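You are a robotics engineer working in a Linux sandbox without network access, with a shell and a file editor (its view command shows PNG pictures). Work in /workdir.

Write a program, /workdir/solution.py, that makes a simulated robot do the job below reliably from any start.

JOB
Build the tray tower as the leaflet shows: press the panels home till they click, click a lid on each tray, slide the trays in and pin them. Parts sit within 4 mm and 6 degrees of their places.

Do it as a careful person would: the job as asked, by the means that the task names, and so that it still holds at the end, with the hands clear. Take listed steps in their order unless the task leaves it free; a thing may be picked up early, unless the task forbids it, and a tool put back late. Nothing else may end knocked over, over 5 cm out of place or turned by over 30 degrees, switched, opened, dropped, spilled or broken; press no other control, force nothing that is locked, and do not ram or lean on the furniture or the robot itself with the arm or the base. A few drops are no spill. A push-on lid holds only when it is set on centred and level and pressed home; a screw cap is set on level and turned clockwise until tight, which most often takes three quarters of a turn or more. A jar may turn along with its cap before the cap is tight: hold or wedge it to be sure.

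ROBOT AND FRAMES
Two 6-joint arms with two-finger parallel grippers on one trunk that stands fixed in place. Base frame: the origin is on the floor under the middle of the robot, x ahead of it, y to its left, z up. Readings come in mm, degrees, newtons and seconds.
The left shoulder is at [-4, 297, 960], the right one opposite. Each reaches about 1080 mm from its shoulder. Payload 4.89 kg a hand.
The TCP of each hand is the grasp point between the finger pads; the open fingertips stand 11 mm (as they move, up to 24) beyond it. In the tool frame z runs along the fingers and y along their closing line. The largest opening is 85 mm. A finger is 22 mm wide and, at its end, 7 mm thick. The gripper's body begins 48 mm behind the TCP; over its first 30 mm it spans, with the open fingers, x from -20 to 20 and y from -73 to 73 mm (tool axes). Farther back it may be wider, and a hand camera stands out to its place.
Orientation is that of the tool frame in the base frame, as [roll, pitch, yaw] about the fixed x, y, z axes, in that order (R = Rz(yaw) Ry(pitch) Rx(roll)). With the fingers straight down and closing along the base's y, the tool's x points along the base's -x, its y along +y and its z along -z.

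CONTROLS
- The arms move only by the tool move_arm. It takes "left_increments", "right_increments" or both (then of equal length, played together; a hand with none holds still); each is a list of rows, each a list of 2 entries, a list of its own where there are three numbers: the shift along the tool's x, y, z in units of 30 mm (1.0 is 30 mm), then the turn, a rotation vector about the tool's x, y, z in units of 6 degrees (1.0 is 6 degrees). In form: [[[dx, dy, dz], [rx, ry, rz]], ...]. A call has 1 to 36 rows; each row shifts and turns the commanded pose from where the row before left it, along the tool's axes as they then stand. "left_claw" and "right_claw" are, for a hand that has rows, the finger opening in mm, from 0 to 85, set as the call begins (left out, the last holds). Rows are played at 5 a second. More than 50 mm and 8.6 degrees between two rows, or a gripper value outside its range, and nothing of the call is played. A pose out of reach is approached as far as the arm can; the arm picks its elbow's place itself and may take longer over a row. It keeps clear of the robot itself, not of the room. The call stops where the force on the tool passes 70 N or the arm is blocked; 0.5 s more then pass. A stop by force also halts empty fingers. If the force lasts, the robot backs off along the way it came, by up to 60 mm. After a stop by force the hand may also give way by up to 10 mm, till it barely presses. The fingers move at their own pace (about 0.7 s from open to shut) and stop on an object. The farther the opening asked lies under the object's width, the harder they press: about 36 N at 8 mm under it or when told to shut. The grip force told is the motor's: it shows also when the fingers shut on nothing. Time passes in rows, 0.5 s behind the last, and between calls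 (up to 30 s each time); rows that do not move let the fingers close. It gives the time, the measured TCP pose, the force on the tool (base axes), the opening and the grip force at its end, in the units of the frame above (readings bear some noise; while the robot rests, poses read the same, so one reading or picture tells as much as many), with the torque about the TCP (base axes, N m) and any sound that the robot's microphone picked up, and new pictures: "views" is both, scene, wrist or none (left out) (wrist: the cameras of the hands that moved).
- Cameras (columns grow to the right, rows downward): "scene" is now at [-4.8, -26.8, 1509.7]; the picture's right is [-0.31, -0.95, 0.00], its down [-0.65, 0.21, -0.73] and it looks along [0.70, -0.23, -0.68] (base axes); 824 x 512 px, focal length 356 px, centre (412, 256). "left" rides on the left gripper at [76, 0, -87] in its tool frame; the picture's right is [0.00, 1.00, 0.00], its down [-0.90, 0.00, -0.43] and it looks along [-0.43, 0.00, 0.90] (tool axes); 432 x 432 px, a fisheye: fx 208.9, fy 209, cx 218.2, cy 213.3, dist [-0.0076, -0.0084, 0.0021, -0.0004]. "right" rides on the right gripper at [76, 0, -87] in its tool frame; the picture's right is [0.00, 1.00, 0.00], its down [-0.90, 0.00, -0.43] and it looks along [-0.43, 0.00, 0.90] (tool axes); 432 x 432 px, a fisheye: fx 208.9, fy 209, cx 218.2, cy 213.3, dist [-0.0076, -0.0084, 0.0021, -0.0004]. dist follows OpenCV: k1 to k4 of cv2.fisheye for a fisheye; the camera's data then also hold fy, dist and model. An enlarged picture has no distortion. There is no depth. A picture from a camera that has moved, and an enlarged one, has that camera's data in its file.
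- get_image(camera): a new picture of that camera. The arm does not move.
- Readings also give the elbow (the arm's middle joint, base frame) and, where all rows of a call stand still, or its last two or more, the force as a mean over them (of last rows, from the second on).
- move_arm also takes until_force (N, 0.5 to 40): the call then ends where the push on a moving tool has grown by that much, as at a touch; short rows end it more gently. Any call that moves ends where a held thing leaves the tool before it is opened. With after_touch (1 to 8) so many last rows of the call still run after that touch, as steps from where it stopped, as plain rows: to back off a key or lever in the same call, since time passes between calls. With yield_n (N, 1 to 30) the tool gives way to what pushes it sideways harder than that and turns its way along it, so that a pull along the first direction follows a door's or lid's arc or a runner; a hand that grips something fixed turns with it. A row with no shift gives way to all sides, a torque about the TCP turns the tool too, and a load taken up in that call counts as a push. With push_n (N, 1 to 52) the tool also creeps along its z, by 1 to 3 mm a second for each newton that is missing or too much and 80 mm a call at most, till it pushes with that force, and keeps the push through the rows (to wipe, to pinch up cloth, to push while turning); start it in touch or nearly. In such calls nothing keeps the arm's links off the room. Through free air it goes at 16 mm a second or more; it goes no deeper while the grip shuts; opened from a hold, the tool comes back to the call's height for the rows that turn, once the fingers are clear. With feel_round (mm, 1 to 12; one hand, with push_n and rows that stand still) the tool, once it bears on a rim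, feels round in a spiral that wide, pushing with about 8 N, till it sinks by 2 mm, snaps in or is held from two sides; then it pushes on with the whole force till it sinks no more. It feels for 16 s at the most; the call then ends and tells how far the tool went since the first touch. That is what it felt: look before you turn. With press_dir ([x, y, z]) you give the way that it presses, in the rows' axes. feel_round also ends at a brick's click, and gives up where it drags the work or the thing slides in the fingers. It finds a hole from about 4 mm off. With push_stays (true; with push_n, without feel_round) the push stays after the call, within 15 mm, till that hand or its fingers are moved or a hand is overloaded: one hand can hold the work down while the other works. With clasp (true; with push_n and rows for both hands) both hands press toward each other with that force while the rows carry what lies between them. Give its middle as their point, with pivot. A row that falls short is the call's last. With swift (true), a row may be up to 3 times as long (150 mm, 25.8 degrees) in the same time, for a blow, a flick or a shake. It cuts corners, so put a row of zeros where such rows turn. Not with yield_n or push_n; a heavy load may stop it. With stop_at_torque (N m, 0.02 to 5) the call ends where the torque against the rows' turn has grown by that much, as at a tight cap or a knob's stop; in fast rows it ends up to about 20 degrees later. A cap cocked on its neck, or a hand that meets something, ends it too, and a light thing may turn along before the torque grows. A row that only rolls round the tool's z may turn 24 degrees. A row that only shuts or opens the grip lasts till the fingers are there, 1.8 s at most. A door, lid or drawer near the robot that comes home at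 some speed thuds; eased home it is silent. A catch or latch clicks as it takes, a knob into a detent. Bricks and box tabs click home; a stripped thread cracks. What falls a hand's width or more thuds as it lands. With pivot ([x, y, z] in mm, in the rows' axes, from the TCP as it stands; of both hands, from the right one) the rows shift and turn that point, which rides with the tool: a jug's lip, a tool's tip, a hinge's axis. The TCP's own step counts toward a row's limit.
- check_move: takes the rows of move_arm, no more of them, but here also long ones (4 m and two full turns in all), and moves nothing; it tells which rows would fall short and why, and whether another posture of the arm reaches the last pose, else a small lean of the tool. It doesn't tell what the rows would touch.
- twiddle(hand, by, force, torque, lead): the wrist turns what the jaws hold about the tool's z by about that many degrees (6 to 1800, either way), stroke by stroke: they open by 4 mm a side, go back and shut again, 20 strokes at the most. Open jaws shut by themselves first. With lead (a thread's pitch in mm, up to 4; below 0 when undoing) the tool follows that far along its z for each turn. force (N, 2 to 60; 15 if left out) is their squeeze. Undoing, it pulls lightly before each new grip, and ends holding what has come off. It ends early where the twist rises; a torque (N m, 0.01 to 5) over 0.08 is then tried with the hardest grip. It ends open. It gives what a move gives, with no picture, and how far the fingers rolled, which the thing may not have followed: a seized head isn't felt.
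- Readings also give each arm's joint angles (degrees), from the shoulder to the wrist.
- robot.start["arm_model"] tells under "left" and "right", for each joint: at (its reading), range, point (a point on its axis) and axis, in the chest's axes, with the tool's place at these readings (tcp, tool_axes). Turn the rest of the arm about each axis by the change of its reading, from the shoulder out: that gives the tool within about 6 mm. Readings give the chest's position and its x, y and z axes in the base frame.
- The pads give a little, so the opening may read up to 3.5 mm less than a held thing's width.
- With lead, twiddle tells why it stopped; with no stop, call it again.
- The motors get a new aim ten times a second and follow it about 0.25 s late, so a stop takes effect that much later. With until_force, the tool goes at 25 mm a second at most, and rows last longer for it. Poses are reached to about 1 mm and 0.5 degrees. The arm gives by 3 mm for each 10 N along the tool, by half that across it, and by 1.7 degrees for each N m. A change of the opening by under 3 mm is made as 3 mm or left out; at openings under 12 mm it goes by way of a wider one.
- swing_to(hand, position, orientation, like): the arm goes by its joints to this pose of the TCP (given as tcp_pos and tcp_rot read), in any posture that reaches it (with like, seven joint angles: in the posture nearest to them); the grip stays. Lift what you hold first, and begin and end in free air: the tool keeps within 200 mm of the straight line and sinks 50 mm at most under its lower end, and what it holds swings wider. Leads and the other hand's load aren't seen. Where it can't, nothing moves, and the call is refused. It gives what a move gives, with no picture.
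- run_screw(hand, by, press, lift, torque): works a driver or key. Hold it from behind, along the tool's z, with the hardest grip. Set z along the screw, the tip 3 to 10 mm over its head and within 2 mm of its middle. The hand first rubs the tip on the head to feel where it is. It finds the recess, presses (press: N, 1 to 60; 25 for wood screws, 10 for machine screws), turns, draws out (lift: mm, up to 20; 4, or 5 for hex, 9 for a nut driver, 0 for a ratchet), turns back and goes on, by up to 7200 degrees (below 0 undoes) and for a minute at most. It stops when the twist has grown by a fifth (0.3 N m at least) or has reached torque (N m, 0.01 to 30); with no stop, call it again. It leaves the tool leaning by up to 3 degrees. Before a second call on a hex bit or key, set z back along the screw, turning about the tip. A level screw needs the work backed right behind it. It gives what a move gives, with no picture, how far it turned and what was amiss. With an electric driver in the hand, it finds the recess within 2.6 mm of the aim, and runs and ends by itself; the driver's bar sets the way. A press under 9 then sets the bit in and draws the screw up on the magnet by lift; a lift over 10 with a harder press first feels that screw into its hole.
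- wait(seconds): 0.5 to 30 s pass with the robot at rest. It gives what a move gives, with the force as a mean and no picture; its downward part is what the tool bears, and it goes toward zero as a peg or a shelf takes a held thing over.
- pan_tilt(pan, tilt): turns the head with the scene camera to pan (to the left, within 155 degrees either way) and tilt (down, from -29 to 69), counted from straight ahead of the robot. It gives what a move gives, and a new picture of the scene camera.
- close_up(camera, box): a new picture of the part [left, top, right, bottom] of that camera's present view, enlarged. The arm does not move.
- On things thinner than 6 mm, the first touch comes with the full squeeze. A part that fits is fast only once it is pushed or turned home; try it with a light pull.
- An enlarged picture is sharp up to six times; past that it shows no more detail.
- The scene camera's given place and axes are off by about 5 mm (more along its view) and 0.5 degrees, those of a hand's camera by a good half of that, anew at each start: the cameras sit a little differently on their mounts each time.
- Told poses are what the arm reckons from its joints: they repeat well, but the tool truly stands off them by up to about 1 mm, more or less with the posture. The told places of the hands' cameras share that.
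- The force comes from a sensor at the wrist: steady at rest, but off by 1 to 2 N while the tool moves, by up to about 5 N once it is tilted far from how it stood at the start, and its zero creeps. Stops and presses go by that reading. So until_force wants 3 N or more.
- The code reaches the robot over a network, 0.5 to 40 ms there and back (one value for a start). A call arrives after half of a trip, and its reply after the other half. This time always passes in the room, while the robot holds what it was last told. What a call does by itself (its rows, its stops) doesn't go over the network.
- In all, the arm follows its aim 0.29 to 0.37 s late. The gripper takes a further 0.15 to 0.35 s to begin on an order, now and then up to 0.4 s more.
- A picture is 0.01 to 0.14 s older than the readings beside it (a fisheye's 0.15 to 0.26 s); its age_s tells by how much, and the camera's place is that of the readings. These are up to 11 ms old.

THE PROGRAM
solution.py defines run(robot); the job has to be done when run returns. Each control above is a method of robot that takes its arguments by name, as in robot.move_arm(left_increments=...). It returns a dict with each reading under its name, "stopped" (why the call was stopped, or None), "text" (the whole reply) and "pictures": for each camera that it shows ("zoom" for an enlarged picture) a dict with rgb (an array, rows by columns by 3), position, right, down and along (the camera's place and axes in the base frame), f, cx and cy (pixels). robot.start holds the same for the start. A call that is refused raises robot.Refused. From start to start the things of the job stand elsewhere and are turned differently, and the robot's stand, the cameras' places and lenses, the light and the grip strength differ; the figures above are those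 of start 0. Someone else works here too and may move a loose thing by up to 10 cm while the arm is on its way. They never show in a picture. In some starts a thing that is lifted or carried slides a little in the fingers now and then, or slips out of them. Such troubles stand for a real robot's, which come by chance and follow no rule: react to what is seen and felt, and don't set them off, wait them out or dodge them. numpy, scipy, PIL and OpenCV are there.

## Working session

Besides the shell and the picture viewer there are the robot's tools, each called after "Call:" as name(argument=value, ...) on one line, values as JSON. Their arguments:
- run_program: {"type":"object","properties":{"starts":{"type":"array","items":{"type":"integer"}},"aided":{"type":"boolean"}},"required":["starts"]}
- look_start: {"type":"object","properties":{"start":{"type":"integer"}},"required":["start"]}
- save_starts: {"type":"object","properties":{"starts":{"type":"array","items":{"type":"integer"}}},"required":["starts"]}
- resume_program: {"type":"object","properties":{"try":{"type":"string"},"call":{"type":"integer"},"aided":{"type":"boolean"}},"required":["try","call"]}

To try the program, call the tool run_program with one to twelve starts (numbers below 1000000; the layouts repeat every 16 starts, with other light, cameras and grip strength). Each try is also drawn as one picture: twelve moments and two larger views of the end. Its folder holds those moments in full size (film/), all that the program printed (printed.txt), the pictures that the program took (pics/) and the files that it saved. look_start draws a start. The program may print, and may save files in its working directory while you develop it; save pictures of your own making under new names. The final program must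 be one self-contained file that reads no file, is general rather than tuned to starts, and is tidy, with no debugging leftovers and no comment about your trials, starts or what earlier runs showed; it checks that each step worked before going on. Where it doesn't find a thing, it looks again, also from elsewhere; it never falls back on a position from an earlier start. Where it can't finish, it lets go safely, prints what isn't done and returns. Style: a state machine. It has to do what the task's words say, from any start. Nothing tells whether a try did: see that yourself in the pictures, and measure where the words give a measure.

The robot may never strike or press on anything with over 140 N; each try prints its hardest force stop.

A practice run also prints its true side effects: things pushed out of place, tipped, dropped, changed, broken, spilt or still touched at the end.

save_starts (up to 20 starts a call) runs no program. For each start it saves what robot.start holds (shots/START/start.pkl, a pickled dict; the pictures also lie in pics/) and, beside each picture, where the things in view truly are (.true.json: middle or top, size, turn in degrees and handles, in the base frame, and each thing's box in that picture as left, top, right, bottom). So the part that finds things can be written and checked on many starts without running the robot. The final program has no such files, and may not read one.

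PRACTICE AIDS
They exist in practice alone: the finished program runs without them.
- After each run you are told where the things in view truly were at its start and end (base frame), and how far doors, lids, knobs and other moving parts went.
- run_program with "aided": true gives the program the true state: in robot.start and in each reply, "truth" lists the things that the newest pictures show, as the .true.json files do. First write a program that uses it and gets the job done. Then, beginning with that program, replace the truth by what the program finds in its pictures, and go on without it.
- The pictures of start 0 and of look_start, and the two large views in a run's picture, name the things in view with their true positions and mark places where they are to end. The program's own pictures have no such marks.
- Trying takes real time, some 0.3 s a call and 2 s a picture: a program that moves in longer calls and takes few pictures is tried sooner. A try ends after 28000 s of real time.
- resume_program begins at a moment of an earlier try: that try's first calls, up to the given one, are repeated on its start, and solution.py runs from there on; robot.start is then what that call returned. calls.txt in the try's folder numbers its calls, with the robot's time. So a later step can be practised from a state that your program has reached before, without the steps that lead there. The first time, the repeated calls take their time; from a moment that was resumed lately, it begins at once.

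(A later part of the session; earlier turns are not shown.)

```bash
cd /workdir && cat src/a_geometry.py src/b_parts.py
```

```text
"""Builds the tray tower: back, sides, top, four lidded trays and the locking pin.

Lengths are in mm, angles in degrees, forces in N. A pose is a 4 x 4 matrix.
"""
import copy
import itertools

import cv2
import numpy as np
from scipy.optimize import least_squares
from scipy.spatial.transform import Rotation

# ---------------------------------------------------------------- geometry

EYE = np.eye(4)
AXES = np.eye(3)


def pose(rotation=AXES, position=(0, 0, 0)):
    matrix = np.eye(4)
    matrix[:3, :3] = rotation
    matrix[:3, 3] = position
    return matrix


def shift(x=0.0, y=0.0, z=0.0):
    return pose(position=(x, y, z))


def turn(axis, degrees):
    c, s = np.cos(np.radians(degrees)), np.sin(np.radians(degrees))
    i, j = {"x": (1, 2), "y": (2, 0), "z": (0, 1)}[axis]
    matrix = np.eye(4)
    matrix[i, i] = matrix[j, j] = c
    matrix[j, i], matrix[i, j] = s, -s
    return matrix


def inv(matrix):
    return pose(matrix[:3, :3].T, -matrix[:3, :3].T @ matrix[:3, 3])


def apply(matrix, points):
    return np.asarray(points, float) @ matrix[:3, :3].T + matrix[:3, 3]


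def from_twist(twist):
    """The pose for three shifts and a rotation vector."""
    return pose(Rotation.from_rotvec(twist[3:], degrees=True).as_matrix(), twist[:3])


def to_twist(matrix):
    return np.r_[matrix[:3, 3], Rotation.from_matrix(matrix[:3, :3]).as_rotvec(degrees=True)]


def difference(a, b):
    """The distance and the angle between two poses."""
    twist = to_twist(inv(a) @ b)
    return np.linalg.norm(twist[:3]), np.linalg.norm(twist[3:])


def heading(matrix):
    return np.degrees(np.arctan2(matrix[1, 0], matrix[0, 0]))


def slant(matrix):
    """How far a part's z axis is from the vertical."""
    return np.degrees(np.arccos(np.clip(matrix[2, 2], -1, 1)))


def flat(x, y, z, yaw):
    return shift(x, y, z) @ turn("z", yaw)


def wrap(degrees):
    return (degrees + 180) % 360 - 180


def unit(vectors):
    vectors = np.asarray(vectors, float)
    return vectors / np.maximum(np.linalg.norm(vectors, axis=-1, keepdims=True), 1e-9)


def dot(a, b):
    return np.sum(a * b, axis=-1)


def pointing(yaw, lean=0.0):
    """A tool turned so that its camera trails the heading yaw and its fingers lean ahead."""
    return turn("z", yaw) @ turn("y", 180 - lean)


class Box:
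    def __init__(self, xs, ys, zs, frame=EYE):
        limits = np.sort(np.array([xs, ys, zs], float), axis=1)
        self.half = (limits[:, 1] - limits[:, 0]) / 2
        self.frame = frame @ pose(position=limits.mean(axis=1))

    def placed(self, frame, grow=0.0):
        return Box(*[(-h, h) for h in np.maximum(self.half + grow, 0.01)], frame @ self.frame)

    def local(self, points):
        return (points - self.frame[:3, 3]) @ self.frame[:3, :3]

    def distance(self, points):
        """From each point to the box; below zero inside it."""
        over = np.abs(self.local(points)) - self.half
        return np.linalg.norm(np.maximum(over, 0), axis=-1) + np.minimum(over.max(axis=-1), 0)

    def crossed(self, starts, ends):
        """Which of the straight lines run through the box."""
        a = self.local(starts)
        way = self.local(ends) - a
        way = np.where(np.abs(way) < 1e-9, 1e-9, way)
        low, high = (-self.half - a) / way, (self.half - a) / way
        enter, leave = np.minimum(low, high).max(axis=-1), np.maximum(low, high).min(axis=-1)
        return np.maximum(enter, 0) < np.minimum(leave, 1)

    def wire(self, spacing):
        """Points along the twelve edges."""
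        ticks = [np.linspace(-1, 1, max(2, int(np.ceil(2 * h / spacing)) + 1)) for h in self.half]
        grid = np.array(list(itertools.product(*ticks)))
        return apply(self.frame, grid[(np.abs(grid) == 1).sum(axis=1) >= 2] * self.half)


# ---------------------------------------------------------------- the parts

UP = AXES[2]
TINTS = {  # weights on log RGB that tell a part from what lies round it
    "white": (0.0, 0.3, 0.7), "wood": (0.5, 0.6, -0.1), "black": (-0.4, -0.3, -0.3),
    "grey": (-2.0, 0.0, 2.0), "teal": (-1.0, 0.7, 0.3), "purple": (0.3, -1.2, 0.9),
    "green": (-0.8, 1.1, -0.3), "yellow": (0.5, 0.5, -1.0), "red": (1.0, -0.7, -0.3),
    "blue": (-0.8, 0.0, 0.8),
}


class Shape:
    """A part's solid boxes, and points on those of its edges that show in pictures."""

    def __init__(self):
        self.boxes = []
        self.rows = []

    def edge(self, start, end, face_a, face_b, tint, outline_only=False):
        start, end = np.array(start, float), np.array(end, float)
        count = max(2, int(np.linalg.norm(end - start) / 2.5))
        for share in (np.arange(count) + 0.5) / count:
            self.point(start + share * (end - start), end - start, face_a, face_b, tint, outline_only)

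    def point(self, place, tangent, face_a, face_b, tint, outline_only=False):
        self.rows.append(np.r_[place, unit(tangent), face_a, face_b, TINTS[tint], outline_only])

    def rectangle(self, xs, ys, z, tint, trim=0.7, face=UP, sense=1, outline_only=False):
        """The rim of a level face; sense -1 makes it the rim of a hole."""
        for side in (0, 1):
            out = (2 * side - 1) * sense
            self.edge((xs[side], ys[0] + trim, z), (xs[side], ys[1] - trim, z), face, (out, 0, 0), tint, outline_only)
            self.edge((xs[0] + trim, ys[side], z), (xs[1] - trim, ys[side], z), face, (0, out, 0), tint, outline_only)

    def block(self, xs, ys, zs, tint, radius=0.0, outline_only=False):
        """A solid box whose upright corners may be rounded."""
        self.boxes.append(Box(xs, ys, zs))
        self.rectangle(xs, ys, zs[1], tint, radius + 0.7, outline_only=outline_only)
        self.rectangle(xs, ys, zs[0], tint, radius + 0.7, face=-UP, outline_only=True)
        if not radius:
            for i, j in itertools.product((0, 1), repeat=2):
                self.edge((xs[i], ys[j], zs[0] + 0.7), (xs[i], ys[j], zs[1] - 0.7),
                          (2 * i - 1, 0, 0), (0, 2 * j - 1, 0), tint, outline_only)

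    def circle(self, centre, radius, tint, sense=1, painted=False):
        for angle in np.linspace(0, 2 * np.pi, 16, endpoint=False):
            out = np.array([np.cos(angle), np.sin(angle), 0])
            side = 0.01 * out - UP if painted else sense * out
            self.point(np.array(centre) + radius * out, np.cross(UP, out), UP, side, tint)

    def done(self):
        table = np.array(self.rows)
        self.points, self.tangents, self.face_a, self.face_b, self.tints = np.split(table[:, :15], 5, axis=1)
        self.outline_only = table[:, 15] > 0
        self.wire = np.vstack([box.wire(12) for box in self.boxes])
        self.centre = (self.wire.min(axis=0) + self.wire.max(axis=0)) / 2
        self.radius = np.linalg.norm(self.wire - self.centre, axis=1).max()
        return self


def around(middle, half):
    return middle - half, middle + half


BASE_HEIGHT = 18.0
PANEL_HEIGHT = 133.0     # between the shoulders
FOOT_TAB = 11.5
HEAD_TAB = 6.0
PANEL_X = 31.0
PIN_Y = -52.0
TRAY_HOLE_Y = -62.0
TRAY_HEIGHT = 14.0
LID_LIP = 2.5
LID_PLATE = 4.5
LID_HEIGHT = 14.5
TOP_PLATE = 6.0
TOP_HEIGHT = 28.0
RAILS = (3.0, 33.0, 63.0, 93.0)   # their upper faces, over the base
PIN_LENGTH = 140.0
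PIN_HEAD = 16.0


def base_shape():
    """Origin under its middle; the trays enter from -y, the purple side stands at +x."""
    shape = Shape()
    shape.block((-60, 60), (-80, 80), (0, BASE_HEIGHT), "white", radius=10)
    for xs, ys in ((around(0, 20.4), around(58, 3.4)), (around(PANEL_X, 3.4), around(10, 30.4)),
                   (around(-PANEL_X, 3.4), around(-15, 12.4)), (around(-PANEL_X, 3.4), around(35, 12.4))):
        shape.rectangle(xs, ys, BASE_HEIGHT - 0.8, "white", sense=-1)
    shape.circle((47, 10, BASE_HEIGHT), 5, "purple", painted=True)
    shape.circle((-47, 10, BASE_HEIGHT), 5, "teal", painted=True)
    return shape.done()


def panel_shape(half_width, tint, tabs, rail_side=0):
    """Origin in the middle of the lower shoulder; x runs through the panel."""
    shape = Shape()
    shape.block((-3, 3), (-half_width, half_width), (0, PANEL_HEIGHT), tint)
    shape.block((-3, 3), (-15, 15), (PANEL_HEIGHT, PANEL_HEIGHT + HEAD_TAB), tint)
    shape.boxes += [Box((-3, 3), ys, (-FOOT_TAB, 0)) for ys in tabs]
    for rail in RAILS if rail_side else ():
        shape.block(sorted((3 * rail_side, 8 * rail_side)), (-half_width, half_width), (rail - 3, rail), tint,
                    outline_only=True)
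    return shape.done()


def top_shape():
    """Origin on its underside, midway between the side slots."""
    shape = Shape()
    shape.block((-41.5, 41.5), (-45, 53.5), (0, TOP_PLATE), "white", radius=4)
    for xs, ys in ((around(0, 15.4), around(48, 3.4)), (around(PANEL_X, 3.4), around(0, 15.4)),
                   (around(-PANEL_X, 3.4), around(0, 15.4))):
        shape.rectangle(xs, ys, TOP_PLATE, "white", sense=-1)
    shape.boxes.append(Box((-7, 7), (-22, 22), (TOP_PLATE, TOP_HEIGHT)))
    return shape.done()


def tray_shape(tint):
    """Origin under the middle of its body; the handle points to -y."""
    shape = Shape()
    shape.block((-27, 27), (-44, 44), (0, TRAY_HEIGHT), tint, radius=4, outline_only=True)
    shape.block((-13, 13), (-74, -44), (0, TRAY_HEIGHT), tint, outline_only=True)
    return shape.done()


def lid_shape():
    """Origin under its middle."""
    shape = Shape()
    shape.block((-27, 27), (-44, 44), (LID_LIP, LID_PLATE), "white", radius=4, outline_only=True)
    shape.boxes += [Box((-24, 24), (-41, 41), (0, LID_LIP)), Box((-6, 6), (-18, 18), (LID_PLATE, LID_HEIGHT))]
    return shape.done()


def rack_shape():
    shape = Shape()
    shape.block((-110, 110), (-55, 55), (0, 18), "wood", radius=6)
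    return shape.done()


def pin_block_shape():
    shape = Shape()
    shape.block((-30, 30), (-30, 30), (0, 45), "wood", radius=5)
    return shape.done()


def pin_shape():
    """Origin at its tip."""
    shape = Shape()
    shape.boxes += [Box((-2, 2), (-2, 2), (0, PIN_LENGTH - PIN_HEAD)),
                    Box((-6.3, 6.3), (-6.3, 6.3), (PIN_LENGTH - PIN_HEAD, PIN_LENGTH))]
    shape.circle((0, 0, PIN_LENGTH - 1), 9, "black")
    return shape.done()


TRAYS = ("green", "yellow", "red", "blue")   # from the bottom up, as in the leaflet
PANELS = ("back", "purple", "teal")
SHAPES = {
    "base": base_shape(), "top": top_shape(), "lid": lid_shape(), "rack": rack_shape(),
    "block": pin_block_shape(), "pin": pin_shape(),
    "back": panel_shape(34, "grey", [(-20, 20)]),
    "purple": panel_shape(45, "purple", [(-30, 30)], rail_side=-1),
    "teal": panel_shape(45, "teal", [(-37, -13), (13, 37)], rail_side=1),
    **{colour: tray_shape(colour) for colour in TRAYS},
}
IN_RACK = {"back": flat(0, 0, 18.5, 90), "purple": flat(82.5, 0, 18.5, 0), "teal": flat(-82.5, 0, 18.5, 0)}
IN_TOWER = {
    "back": flat(0, 58, BASE_HEIGHT, 90),
    "purple": flat(PANEL_X, 10, BASE_HEIGHT, 0),
    "teal": flat(-PANEL_X, 10, BASE_HEIGHT, 0),
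    "top": shift(0, 10, BASE_HEIGHT + PANEL_HEIGHT),
    **{colour: shift(0, PIN_Y - TRAY_HOLE_Y, BASE_HEIGHT + rail) for colour, rail in zip(TRAYS, RAILS)},
}
```

```bash
cd /workdir && cat src/c_vision.py src/d_arm.py
```

```text
# ---------------------------------------------------------------- pictures and edge fitting

class Picture:
    """One picture with its camera, and the boxes and balls of the robot that block its view."""

    def __init__(self, data, correction=EYE, boxes=(), balls=None):
        self.rgb = np.asarray(data["rgb"], np.float32)
        axes = np.array([data["right"], data["down"], data["along"]], float).T
        self.told = pose(Rotation.from_matrix(axes).as_matrix(), data["position"])
        self.frame = self.told @ correction
        self.focal = np.array([data["f"], data.get("fy", data["f"])])
        self.middle = np.array([data["cx"], data["cy"]]) - 0.5
        self.bend = data["dist"] if data.get("model") == "fisheye" else None
        self.boxes = list(boxes)
        self.balls = np.zeros((0, 4)) if balls is None else balls

    @property
    def eye(self):
        return self.frame[:3, 3]

    def project(self, points):
        local = (np.asarray(points, float) - self.eye) @ self.frame[:3, :3]
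        if self.bend is None:
            return self.middle + self.focal * local[..., :2] / np.maximum(local[..., 2:], 1e-3)
        off = np.maximum(np.hypot(local[..., 0], local[..., 1]), 1e-9)
        angle = np.arctan2(off, local[..., 2])
        angle = angle * (1 + sum(k * angle ** (2 * i + 2) for i, k in enumerate(self.bend)))
        return self.middle + self.focal * local[..., :2] * (angle / off)[..., None]

    def inside(self, pixels, border=2):
        size = np.array(self.rgb.shape[1::-1])
        within = np.all((pixels >= border) & (pixels <= size - 1 - border), axis=-1)
        if self.bend is not None:
            within &= np.linalg.norm(pixels - self.middle, axis=-1) < 1.1 * self.focal[0]
        return within

    def hidden(self, points, boxes=()):
        covered = np.zeros(points.shape[:-1], bool)
        for box in itertools.chain(self.boxes, boxes):
            covered |= box.crossed(points, self.eye)
        ways = unit(points - self.eye)
        for ball in self.balls:
            to_ball = ball[:3] - self.eye
            along = ways @ to_ball
            covered |= (along > 0) & (to_ball @ to_ball - along ** 2 < ball[3] ** 2)
        return covered

    def sample(self, pixels):
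        pixels = np.clip(pixels, -10, 5000).astype(np.float32)
        return cv2.remap(self.rgb, pixels[..., 0], pixels[..., 1], cv2.INTER_LINEAR, borderMode=cv2.BORDER_REPLICATE)

    def scale(self, point):
        """Pixels per mm at a point."""
        across = unit(np.cross(point - self.eye, self.frame[:3, 1]))
        return np.linalg.norm(self.project(point + across) - self.project(point))


class Trace:
    """How strong an edge the picture shows across each visible edge point of a placed shape."""

    def __init__(self, shape, place, picture, blockers, reach, frame):
        points = apply(place, shape.points)
        to_eye = unit(picture.eye - points)
        face_a, face_b = shape.face_a @ place[:3, :3].T, shape.face_b @ place[:3, :3].T
        sees_a, sees_b = dot(face_a, to_eye) > 0, dot(face_b, to_eye) > 0
        pixels = picture.project(points)
        keep = np.where(shape.outline_only, sees_a ^ sees_b, sees_a | sees_b) & picture.inside(pixels, 4)
        across = unit(np.cross(shape.tangents @ place[:3, :3].T, to_eye))
        across *= np.sign(dot(across, face_a + face_b))[:, None]
        own = [box.placed(place) for box in shape.boxes]
        beside = points + 0.8 * across
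        for box in own:
            keep &= ~box.crossed(points + 0.05 * across + 2 * to_eye, picture.eye)
            keep &= ~(shape.outline_only & box.crossed(beside - 300 * to_eye, beside + 300 * to_eye))
        keep[keep] = ~picture.hidden(points[keep], blockers)
        self.index = np.flatnonzero(keep)
        self.reach = reach
        self.count = len(self.index)
        if not self.count:
            return
        points, pixels = points[keep], pixels[keep]
        along = unit(picture.project(points + shape.tangents[keep] @ place[:3, :3].T) - pixels)
        normal = along[:, ::-1] * (1, -1)
        inward = -np.sign(dot(picture.project(points + across[keep]) - pixels, normal))
        flat_mark = np.abs(dot(face_a, face_b))[keep] > 0.9
        inward[flat_mark] = -np.sign(dot(picture.project(points + 100 * (face_a + face_b)[keep]) - pixels, normal))[flat_mark]
        normal *= inward[:, None]
        self.pixels, self.normal = pixels, normal
        self.slopes = np.stack([dot(picture.project(apply(frame @ from_twist(0.01 * step) @ inv(frame), points))
                                    - pixels, normal) / 0.01 for step in np.eye(6)], axis=1)
        steps = np.arange(-reach - 2, reach + 3)
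        line = pixels[:, None] + steps[None, :, None] * normal[:, None]
        colours = sum(picture.sample(line + side * along[:, None]) for side in (-1.5, -0.5, 0.5, 1.5)) / 4
        self.change = colours[:, 2:] - colours[:, :-2]
        logs = np.log(colours + 10)
        log_change = logs[:, 2:] - logs[:, :-2]
        tinted = dot(log_change, shape.tints[keep][:, None])
        self.outline = (sees_a ^ sees_b)[keep]
        self.strength = np.where(self.outline[:, None], np.maximum(tinted, 0), np.abs(log_change.mean(axis=-1)))

    def votes(self, twists, slack):
        """The mean edge strength that each of the small moves would meet."""
        strength = np.minimum(self.strength / 0.35, 1).astype(np.float32)
        strength = cv2.GaussianBlur(cv2.dilate(strength, np.ones((1, 2 * slack + 1))), (0, 1), 0.5 * slack + 0.5)
        rows = np.arange(self.count)[::max(1, self.count // 150)]
        offsets = np.rint(twists @ self.slopes[rows].T).astype(int) + self.reach + 1
        return strength[rows, np.clip(offsets, 0, strength.shape[1] - 1)].mean(axis=1)

    def offsets(self):
        """For each point, the pixels to its edge and how clear that edge is."""
        inner = self.strength[:, 1:-1]
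        peaks = (inner >= self.strength[:, :-2]) & (inner >= self.strength[:, 2:])
        steps = np.arange(-self.reach, self.reach + 1)
        best = np.argmax(inner * peaks / (1 + (steps / (0.7 * self.reach)) ** 2), axis=1)
        rows = np.arange(self.count)
        clear = inner[rows, best] * peaks[rows, best]
        near = self.change[rows[:, None], best[:, None] + np.arange(3)]
        before, middle, after = dot(near, unit(near[:, 1])[:, None]).T
        fine = np.clip(0.5 * (after - before) / np.maximum(2 * middle - before - after, 1e-3), -1, 1)
        return steps[best] + fine, np.clip((clear - 0.04) / 0.1, 0, 1)


class Fit:
    """Moves a shape, or several joined ones, until its edges lie on those in the pictures.

    The moves are shifts along and turns about the axes of frame. play gives for each of the six how far
    it may be off; those with search set are tried over their whole play first.
    """

    def __init__(self, members, place, pictures, play, blockers=(), frame=None, search=True):
        self.members = members if isinstance(members, list) else [(members, EYE)]
        self.place = place
        self.pictures = pictures
        self.blockers = list(blockers)
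        self.play = np.maximum(np.array(play, float), 1e-4)
        self.mount = inv(place) @ (place if frame is None else frame)
        self.quality, self.count, self.error = 0.0, 0, np.inf
        self.spread = np.full(6, np.inf)
        if search:
            self.search()
        self.refine()

    def traces(self, reach):
        found = []
        for picture in self.pictures:
            for shape, offset in self.members:
                others = [box.placed(self.place @ there, 0.2) for other, there in self.members
                          if there is not offset for box in other.boxes]
                found.append(Trace(shape, self.place @ offset, picture, self.blockers + others, reach,
                                   self.place @ self.mount))
        return [trace for trace in found if trace.count]

    def move(self, twist):
        self.place = self.place @ self.mount @ from_twist(twist) @ inv(self.mount)

    def search(self):
        traces = self.traces(1)
        if not traces:
            return
        sweep = np.percentile(np.abs(np.vstack([trace.slopes for trace in traces])), 90, axis=0) * self.play
        wide = np.argsort(-sweep)[:3]
        step = max(1.5, sweep[wide].max() / 10)
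        ticks = [np.linspace(-1, 1, 2 * int(sweep[i] / step) + 1) * self.play[i]
                 if i in wide and sweep[i] > step else [0.0] for i in range(6)]
        twists = np.stack(np.meshgrid(*ticks), axis=-1).reshape(-1, 6)
        traces = self.traces(int(min(120, 1.5 * sweep[wide].max() + 4)))
        votes = sum(trace.count * trace.votes(twists, int(step / 2)) for trace in traces)
        votes *= 1 - 0.03 * np.sum((twists / self.play) ** 2, axis=1)
        self.move(twists[np.argmax(votes)])

    def refine(self):
        start = self.place
        for reach in (5, 3, 2, 2):
            traces = self.traces(reach)
            self.count = sum(trace.count for trace in traces)
            if self.count < 8:
                return
            offsets, clear = np.hstack([trace.offsets() for trace in traces])
            slopes = np.vstack([trace.slopes for trace in traces])
            moved = to_twist(inv(start @ self.mount) @ self.place @ self.mount)
            twist = np.zeros(6)
            for width in (1.0, 0.5, 0.3, 0.25, 0.25):
                weights = clear / (1 + ((offsets - slopes @ twist) / (width * reach)) ** 2) ** 2
                normal = slopes.T @ (slopes * weights[:, None]) + np.diag(self.play ** -2)
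                twist = np.linalg.solve(normal, slopes.T @ (weights * offsets) - moved / self.play ** 2)
            self.move(twist)
        misses = offsets - slopes @ twist
        good = (np.abs(misses) < 1.2) & (clear > 0.5)
        outline = np.hstack([trace.outline for trace in traces])
        self.quality = good[outline].mean() if outline.any() else 0.0
        self.error = np.sqrt(np.mean(misses[good] ** 2)) if good.any() else np.inf
        self.spread = np.sqrt(np.diag(np.linalg.inv(normal)))


# ---------------------------------------------------------------- the shape of the robot

HANDS = ("left", "right")
CAMERA = shift(76.4, 0, -86.4) @ turn("y", -25.5) @ turn("z", 90)
OPEN = 85.0


def fingertip(gap):
    """How far the fingertips stand beyond the TCP at this opening."""
    return 11 + 0.95 * (np.sqrt(57.15 ** 2 - (gap / 2 - 5) ** 2) - 43.1)


def gripper_boxes(gap):
    """The gripper in the tool frame; the first two boxes are the finger pads."""
    tip, half = fingertip(gap), gap / 2
    pads, rest = [], []
    for side in (1, -1):
        pads.append(Box((-11, 11), (side * half, side * (half + 7.5)), (tip - 38, tip)))
        rest.append(Box((-8, 8), (side * (half + 7), side * (half + 14)), (tip - 41, tip - 6)))
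        rest.append(Box((-14, 14), (side * (half + 2), side * (half + 33)), (tip - 56, tip - 40)))
        for near, far in (((half + 8, tip - 47), (13, -80)), ((half + 26, tip - 50), (half / 3 + 50, tip - 101))):
            dy, dz = side * (far[0] - near[0]), far[1] - near[1]
            link = shift(0, side * near[0], near[1]) @ turn("x", np.degrees(np.arctan2(dz, dy)))
            rest.append(Box((-19, 19), (-5, np.hypot(dy, dz) + 5), (-7, 7), link))
    rest += [Box((-15, 15), (-27, 27), (-70, -48)), Box((-18, 18), (-41, 41), (-100, -66)),
             Box((-37, 37), (-26, 26), (-150, -99)), Box((-26, 26), (-37, 37), (-150, -99)),
             Box((-56, -32), (-17, 17), (-127, -83))]
    camera = Box((-14, 14), (-13, 13), (-29, -1), CAMERA)
    return pads + rest + [camera]


def ball_chain(start, end, radius, count):
    share = np.linspace(0, 1, count)[:, None]
    centres = start[..., None, :] * (1 - share) + end[..., None, :] * share
    return np.concatenate([centres, np.full(centres.shape[:-1] + (1,), float(radius))], axis=-1)


class Arm:
    """Closed-form kinematics of one arm in its elbow-up posture. The left arm is worked out in a mirror."""

    def __init__(self, model, chest):
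        points, axes = np.array(model["point"]), np.array(model["axis"])
        self.mirror = np.array([1, -np.sign(points[0, 1]), 1])
        self.foot = (points[0] + chest) * self.mirror
        across = axes[1]
        level = points - np.outer(points @ across, across)
        self.upper = np.linalg.norm(level[3] - level[1])
        self.fore = np.linalg.norm(level[4] - level[3])
        self.offsets = np.abs((points[[1, 4, 5]] - points[0]) @ across)
        self.wrist = abs((points[6] - points[5]) @ axes[5])
        self.hand = abs((np.array(model["tcp"]) - points[5]) @ axes[6])
        self.limits = np.array(model["range"])[[0, 1, 3, 4, 5, 6]]

    def solve(self, tools):
        """For tool poses: the joint angles, the reach to spare, and balls (x, y, z, radius) that fill the links."""
        x_axis, z_axis, tcp = (tools[..., :3, i] * self.mirror for i in (0, 2, 3))
        centre = tcp - self.hand * z_axis
        span = centre - self.foot
        flat_span = np.maximum(np.hypot(span[..., 0], span[..., 1]), self.offsets[2] + 1)
        pan = np.arctan2(span[..., 1], span[..., 0]) - np.arcsin(self.offsets[2] / flat_span)
        ahead = np.stack([np.cos(pan), np.sin(pan), 0 * pan], axis=-1)
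        inward = np.cross(UP, ahead)
        link = unit(np.cross(z_axis, inward))
        wrist = centre - self.wrist * link - self.offsets[2] * inward
        out, up = dot(wrist - self.foot, ahead), (wrist - self.foot)[..., 2]
        length = np.hypot(out, up)
        bend = np.arccos(np.clip((length ** 2 - self.upper ** 2 - self.fore ** 2) / (2 * self.upper * self.fore), -1, 1))
        lift = np.arctan2(out, up) - np.arctan2(self.fore * np.sin(bend), self.upper + self.fore * np.cos(bend))
        pitch = lift + bend + np.arctan2(link[..., 2], dot(link, ahead))
        swing = np.arccos(np.clip(dot(z_axis, inward), -1, 1))
        roll = np.arctan2(dot(np.cross(-link, x_axis), z_axis), dot(-link, x_axis))
        joints = np.degrees(np.stack([pan, lift, bend, pitch, swing, roll], axis=-1))
        elbow = self.foot + self.upper * (np.sin(lift)[..., None] * ahead + np.cos(lift)[..., None] * UP)
        shoulder_in, fore_in, wrist_in = (offset * inward for offset in self.offsets)
        balls = np.concatenate([
            ball_chain(self.foot + shoulder_in, elbow + shoulder_in, 58, 8),
            ball_chain(elbow + 25 * inward, elbow + 145 * inward, 62, 3),
            ball_chain(elbow + fore_in, wrist + fore_in, 43, 10),
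            ball_chain(wrist - 13 * inward, wrist + wrist_in, 45, 5),
            ball_chain(wrist + wrist_in - 15 * link, centre, 44, 4),
            ball_chain(centre - 20 * z_axis, centre + 80 * z_axis, 43, 5)], axis=-2)
        balls[..., :3] *= self.mirror
        return joints, self.upper + self.fore - length, balls
```

```bash
cd /workdir && cat src/e_survey.py src/f_motion.py
```

```text
# ---------------------------------------------------------------- finding things

TABLE_HEIGHT = 740.0
TABLE_SIZE = (790.0, 820.0)   # front to back, wall to left edge


class Plan:
    """A picture redrawn as a level plane seen from above: rows run along the frame's x, columns along its y."""

    def __init__(self, picture, frame, xs, ys, step, blockers=()):
        self.frame, self.step = frame @ shift(xs[0], ys[0]), step
        grid = np.stack(np.meshgrid(np.arange(0, xs[1] - xs[0], step), np.arange(0, ys[1] - ys[0], step), [0.0],
                                    indexing="ij"), axis=-1)[:, :, 0]
        points = apply(self.frame, grid)
        pixels = picture.project(points)
        self.logs = np.log(picture.sample(pixels) + 10)
        hidden = picture.hidden(points[::3, ::3], blockers).repeat(3, 0).repeat(3, 1)[:len(grid), :grid.shape[1]]
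        self.seen = picture.inside(pixels) & ~hidden

    def place(self, row, column, yaw):
        return self.frame @ flat(row * self.step, column * self.step, 0, yaw)


def find_table(pictures, facing):
    """The table's frame: origin at its front corner by the wall, x to the back, y to the left."""
    step = 5.0
    depth, width = (int(size / step) for size in TABLE_SIZE)
    plans = [Plan(picture, flat(0, 0, TABLE_HEIGHT, facing), (-400, 1900), (-1150, 1150), step) for picture in pictures]
    middle = (plans[0].seen.shape[1] / 2, plans[0].seen.shape[0] / 2)

    def attempt(yaw):
        warp = cv2.getRotationMatrix2D(middle, -yaw, 1)
        sides = []
        for axis, length in ((0, width), (1, depth)):
            clear = 0
            for plan in plans:
                logs = cv2.warpAffine(plan.logs, warp, plan.seen.shape[::-1])
                seen = cv2.warpAffine(plan.seen.astype(np.float32), warp, plan.seen.shape[::-1]) > 0.99
                change = np.roll(logs, -1, axis) - np.roll(logs, 1, axis)
                change = np.clip(change, -0.25, 0.25) * (np.roll(seen, -1, axis) & np.roll(seen, 1, axis))[..., None]
                mean = cv2.blur(change, (length, 1) if axis == 0 else (1, length), anchor=(0, 0), borderType=cv2.BORDER_CONSTANT)
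                clear = clear + np.stack([mean.mean(axis=-1), 2 * (mean[..., 2] - mean[..., 0])])
            sides.append(np.sqrt(np.abs(clear)) * np.sign(clear))
        across, along = sides
        score = (across[0, :-depth, :-width] + np.abs(across[0, depth:, :-width]) / 2
                 - along[0, :-depth, :-width] + along[1, :-depth, width:])
        row, column = np.unravel_index(np.argmax(score), score.shape)
        x, y = cv2.invertAffineTransform(warp) @ (column, row, 1)
        return score[row, column], yaw, plans[0].place(y, x, yaw)

    _, rough, _ = max((attempt(yaw) for yaw in np.arange(-44, 45, 2.0)), key=lambda found: found[0])
    score, _, frame = max((attempt(rough + yaw) for yaw in np.arange(-1, 1.1, 0.5)), key=lambda found: found[0])
    return frame, score


# ---------------------------------------------------------------- what is where, and moving among it

class Setback(Exception):
    """A step did not go as planned."""


class Thing:
    """A part. It stands by itself, or rides on its parent: another part or a hand."""

    def __init__(self, name, shape):
        self.name, self.shape = name, shape
        self.parent, self.offset, self.children = None, None, []

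    @property
    def place(self):
        return self.offset if self.parent is None else self.parent.place @ self.offset

    def put(self, offset, parent=None):
        if isinstance(self.parent, Thing):
            self.parent.children.remove(self)
        self.parent, self.offset = parent, offset
        if isinstance(parent, Thing):
            parent.children.append(self)

    def family(self):
        return [self] + [thing for child in self.children for thing in child.family()]

    def members(self):
        """The shapes of this part and of all that rides on it, with their poses in its frame."""
        return [(self.shape, EYE)] + [(shape, child.offset @ offset)
                                      for child in self.children for shape, offset in child.members()]

    def wire(self):
        return np.vstack([apply(offset, shape.wire) for shape, offset in self.members()])

    def boxes(self, grow=0.0):
        return [box.placed(self.place, grow) for box in self.shape.boxes]


class Room:
    """The table with the wall at its right edge, and the things whose places are known."""

    def __init__(self):
        self.table = None
        self.things = []
        self.keep_out = []

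    def boxes(self, without=(), grow=0.0):
        return [box for thing in self.things if thing.offset is not None and thing not in without
                for box in thing.boxes(grow)]

    def margins(self, hand, tools, gap, load=None, ignore=(), beside=()):
        """For each tool pose, the room to spare before the arm, the hand or its load meets a limit.

        load is a thing with its pose in the tool frame. Things in ignore count for nothing; those in beside
        may be touched by the finger pads and by the load.
        """
        tools = np.asarray(tools)
        joints, spare, balls = hand.arm.solve(tools)
        low, high = hand.arm.limits.T
        margin = np.minimum(3 * np.minimum(joints - low - 4, high - joints - 4).min(axis=1), spare - 7)
        margin = np.minimum(margin, 3 * (62 - np.abs(joints[:, 4] - 90)))
        centres, radii = balls[..., :3], balls[..., 3]
        on_table = apply(inv(self.table), centres)
        margin = np.minimum(margin, (on_table[..., 1] - radii - 4).min(axis=1))
        margin = np.minimum(margin, (on_table[..., 2] - radii - 12).min(axis=1))
        margin = np.minimum(margin, (np.hypot(centres[..., 0], centres[..., 1]) - radii - 130).min(axis=1))
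        if margin.min() < -25:
            return margin

        points, slack = gripper_points(gap)
        pads = slack < 2
        carried = np.zeros(len(points), bool)
        if load:
            wire = apply(load[1], load[0].wire())
            points, slack = np.vstack([points, wire]), np.r_[slack, np.full(len(wire), 1.5)]
            carried, pads = np.r_[carried, np.ones(len(wire), bool)], np.r_[pads, np.ones(len(wire), bool)]
            ignore = list(ignore) + load[0].family()
        points = points @ tools[:, :3, :3].transpose(0, 2, 1) + tools[:, None, :3, 3]
        on_table = apply(inv(self.table), points)
        margin = np.minimum(margin, (on_table[..., 1] - 2 * slack).min(axis=1))
        margin = np.minimum(margin, np.where(pads, 10 * on_table[..., 2] + 20, on_table[..., 2] - slack).min(axis=1))

        other = hand.other.balls()
        gaps = np.linalg.norm(centres[:, :, None] - other[:, :3], axis=-1) - radii[..., None] - other[:, 3]
        margin = np.minimum(margin, gaps.min(axis=(1, 2)) - 30)
        coarse = points[:, ::7]
        for obstacle, allowance in ((other[None], 30), (balls[:, :24], 12)):
            gaps = np.linalg.norm(coarse[:, :, None] - obstacle[:, None, :, :3], axis=-1) - obstacle[:, None, :, 3]
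            margin = np.minimum(margin, gaps.min(axis=(1, 2)) - allowance)

        lows, highs = points.min(axis=1), points.max(axis=1)
        solids = [(box, False) for box in self.keep_out + self.boxes(list(ignore) + list(beside))]
        solids += [(box, True) for thing in beside if thing not in ignore for box in thing.boxes()]
        for box, touchable in solids:
            extent = np.abs(box.frame[:3, :3]) @ box.half + 35
            if box.frame[2, 3] + extent[2] > (centres[..., 2] - radii).min():
                margin = np.minimum(margin, (box.distance(centres) - radii - 12).min(axis=1))
            near = np.all((lows < box.frame[:3, 3] + extent) & (highs > box.frame[:3, 3] - extent), axis=1)
            if near.any():
                which = ~pads if touchable else slice(None)
                margin[near] = np.minimum(margin[near], (box.distance(points[near][:, which]) - slack[which]).min(axis=1))
        return margin

    def margin(self, *args, **options):
        return self.margins(*args, **options).min()

    def route(self, hand, goal, gap):
        """Tool poses from where the hand is to the goal, clear of everything; None if there is no way."""
        start, load = hand.aim, hand.carrying()
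        ends = self.margins(hand, [start, goal], gap, load)
        if ends[1] < -1:
            return None

        def attempt(stops):
            path = [start]
            for stop in stops:
                leg = glide(hand.arm, path[-1], stop)
                if leg is None:
                    return None
                path += leg
            places = np.array(path)[:, :3, 3]
            needed = np.minimum(10, np.minimum(ends[0] - 1 + 0.1 * np.linalg.norm(places - start[:3, 3], axis=1),
                                               ends[1] - 1 + 0.1 * np.linalg.norm(places - goal[:3, 3], axis=1)))
            return path[1:] if np.all(self.margins(hand, path, gap, load) >= needed) else None

        def raised(tool, height, back=0.0):
            toward = unit((hand.arm.foot * hand.arm.mirror - tool[:3, 3]) * (1, 1, 0))
            return shift(*(back * toward + (0, 0, max(height - tool[2, 3], 0)))) @ tool

        def ways():
            yield [goal]
            top = max(start[2, 3], goal[2, 3])
            for back, rise in itertools.product((0, 50), (0, 25, 50, 80, 120, 170, 230)):
                yield [raised(start, top + rise, back), raised(goal, top + rise, back), goal]
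            chance = np.random.default_rng(0)
            for _ in range(120):
                height = top + chance.uniform(0, 220)
                middle = (start[:3, 3] + goal[:3, 3]) / 2 + chance.uniform(-160, 160, 3)
                via = shift(middle[0], middle[1], height) @ pointing(chance.uniform(-180, 180), chance.uniform(-15, 15))
                yield [raised(start, chance.uniform(start[2, 3], height), chance.choice((0, 40))), via,
                       raised(goal, chance.uniform(goal[2, 3], height), chance.choice((0, 40))), goal]

        return next(filter(None, map(attempt, ways())), None)


GRIPPER_POINTS = {}


def gripper_points(gap):
    """Points on the gripper, and the distance that each is to keep from things."""
    key = int(round(gap))
    if key not in GRIPPER_POINTS:
        wires = [box.wire(8 if i < 2 else 16) for i, box in enumerate(gripper_boxes(key))]
        slack = [np.full(len(wire), 1.5 if i < 2 else 4.0) for i, wire in enumerate(wires)]
        GRIPPER_POINTS[key] = np.vstack(wires), np.hstack(slack)
    return GRIPPER_POINTS[key]


def line(start, goal, step):
    """Evenly spaced poses on the straight way, without the start."""
    spin = Rotation.from_matrix(start[:3, :3].T @ goal[:3, :3]).as_rotvec(degrees=True)
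    way = goal[:3, 3] - start[:3, 3]
    count = int(max(1, np.ceil(max(np.linalg.norm(way) / step, np.linalg.norm(spin) / min(step, 7)))))
    return [shift(*(way * share)) @ start @ from_twist(np.r_[0, 0, 0, spin * share])
            for share in np.arange(1, count + 1) / count]


def glide(arm, start, goal):
    """Poses on the straight way that ease in and out, rolling the way round that the wrist allows."""
    axis = np.cross(start[:3, 2], goal[:3, 2])
    swing = unit(axis) * np.degrees(np.arctan2(np.linalg.norm(axis), start[:3, 2] @ goal[:3, 2]))
    roll = heading(inv(from_twist(np.r_[0, 0, 0, swing]) @ start) @ goal)
    way = goal[:3, 3] - start[:3, 3]
    if max(np.linalg.norm(way), abs(roll), np.linalg.norm(swing)) < 0.01:
        return []
    for total in (roll, roll - np.copysign(360, roll)):
        count = 1 + int(1.4 * max(np.linalg.norm(way) / 44, np.hypot(total, np.linalg.norm(swing)) / 8)) + 1
        time = np.arange(1, count + 1) / count
        path = [pose(from_twist(np.r_[0, 0, 0, swing * share])[:3, :3] @ start[:3, :3], start[:3, 3] + way * share)
                @ turn("z", total * share) for share in time - 0.45 * np.sin(2 * np.pi * time) / (2 * np.pi)]
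        if np.abs(np.diff(arm.solve(np.array([start] + path))[0][:, 5])).max() < 90:
            return path
    return None


class Hand:
    """One arm with its gripper and camera."""

    def __init__(self, name, link, room):
        self.name, self.link, self.room = name, link, room
        start = link.robot.start
        self.arm = Arm(start["arm_model"][name], np.array(start["chest position"]))
        self.lens = Picture(start["pictures"][name])
        self.correction = EYE
        self.calibrated = False
        self.aim = self.place
        self.other = None
        self.load = None

    @property
    def place(self):
        reading = self.link.reading
        return pose(Rotation.from_euler("xyz", reading[self.name + "_tcp_rot"], degrees=True).as_matrix(),
                    reading[self.name + "_tcp_pos"])

    @property
    def gap(self):
        return float(np.clip(self.link.reading[self.name + "_finger_gap"], 0, OPEN))

    @property
    def force(self):
        return np.array(self.link.reading[self.name + "_ft_force"])

    def carrying(self):
        return self.load and (self.load, self.load.offset)

    def balls(self):
        body = [np.r_[apply(self.place, centre), radius] for centre, radius in
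                (((0, 0, -10), 62), ((0, 0, -70), 78), ((80, 0, -100), 30))]
        return np.vstack([self.arm.solve(self.place)[2], body])

    def play(self, path, gap=None, still=1, free=True, **options):
        """Runs through the poses. Returns why the robot stopped, or None. free: the tool touches nothing."""
        path = list(path)
        path += [path[-1] if path else self.aim] * still
        if gap is not None:
            options[self.name + "_claw"] = float(np.clip(gap, 0, OPEN))
        stopped = None
        while path and not stopped:
            rows = []
            for tool in path[:36]:
                twist = to_twist(inv(self.aim) @ tool)
                rows.append([(twist[:3] / 30).tolist(), (twist[3:] / 6).tolist()])
                self.aim = tool
            path = path[36:]
            stopped = self.link.call("move_arm", **{self.name + "_increments": rows}, **options)["stopped"]
        distance, angle = difference(self.aim, self.place)
        if stopped or "push_n" in options or (free and (distance > 3 or angle > 1.2)):
            self.aim = self.place
        elif free:
            self.aim = self.aim @ from_twist(0.25 * to_twist(inv(self.aim) @ self.place))
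        return stopped

    def travel(self, goal, gap=None):
        """Goes to the goal round everything that is known."""
        for _ in range(2):
            path = self.room.route(self, goal, self.gap if gap is None else max(gap, self.gap))
            if path is None:
                raise Setback(f"the {self.name} hand finds no clear way")
            stopped = self.play(path, gap)
            if stopped:
                raise Setback(f"the {self.name} hand was stopped on its way: {stopped}")
            distance, angle = difference(goal, self.place)
            if distance < 3 and angle < 1.5:
                return
        raise Setback(f"the {self.name} hand does not get to its goal")

    def view(self, tool=None):
        """A picture without content that stands for this hand's camera at a tool pose."""
        tool = self.place if tool is None else tool
        view = copy.copy(self.lens)
        view.frame = tool @ CAMERA @ self.correction
        view.boxes = [box.placed(tool, 1.5) for box in gripper_boxes(self.gap)[:-1]]
        return view

    def picture(self, points=None):
        """The whole picture of this hand's camera, or an enlarged one of the points."""
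        view = self.view()
        return Picture(self.link.picture(self.name, view, points), self.correction, view.boxes)


class Link:
    """The calls to the robot, with its latest readings and the clicks that it has heard."""

    def __init__(self, robot):
        self.robot = robot
        self.reading = dict(robot.start)
        self.clicks = 0

    def call(self, control, **arguments):
        try:
            reply = getattr(self.robot, control)(**arguments)
        except self.robot.Refused as refusal:
            raise Setback(f"{control} was refused: {refusal}") from refusal
        self.reading.update(reply)
        self.clicks += sum("click" in text for text in reply["text"].lower().splitlines())
        return reply

    def picture(self, camera, view, points):
        if points is None:
            return self.call("get_image", camera=camera)["pictures"][camera]
        pixels = view.project(points)
        size = np.array(view.rgb.shape[1::-1])
        reach = size if view.bend is None else 0.85 * view.focal
        low = np.maximum(np.maximum(pixels.min(axis=0) - 5, view.middle - reach), 0)
        high = np.minimum(np.minimum(pixels.max(axis=0) + 5, view.middle + reach), size - 1)
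        if np.any(high - low < 12):
            raise Setback(f"the {camera} camera does not face what it is to look at")
        return self.call("close_up", camera=camera, box=np.r_[low, high].astype(int).tolist())["pictures"]["zoom"]
```

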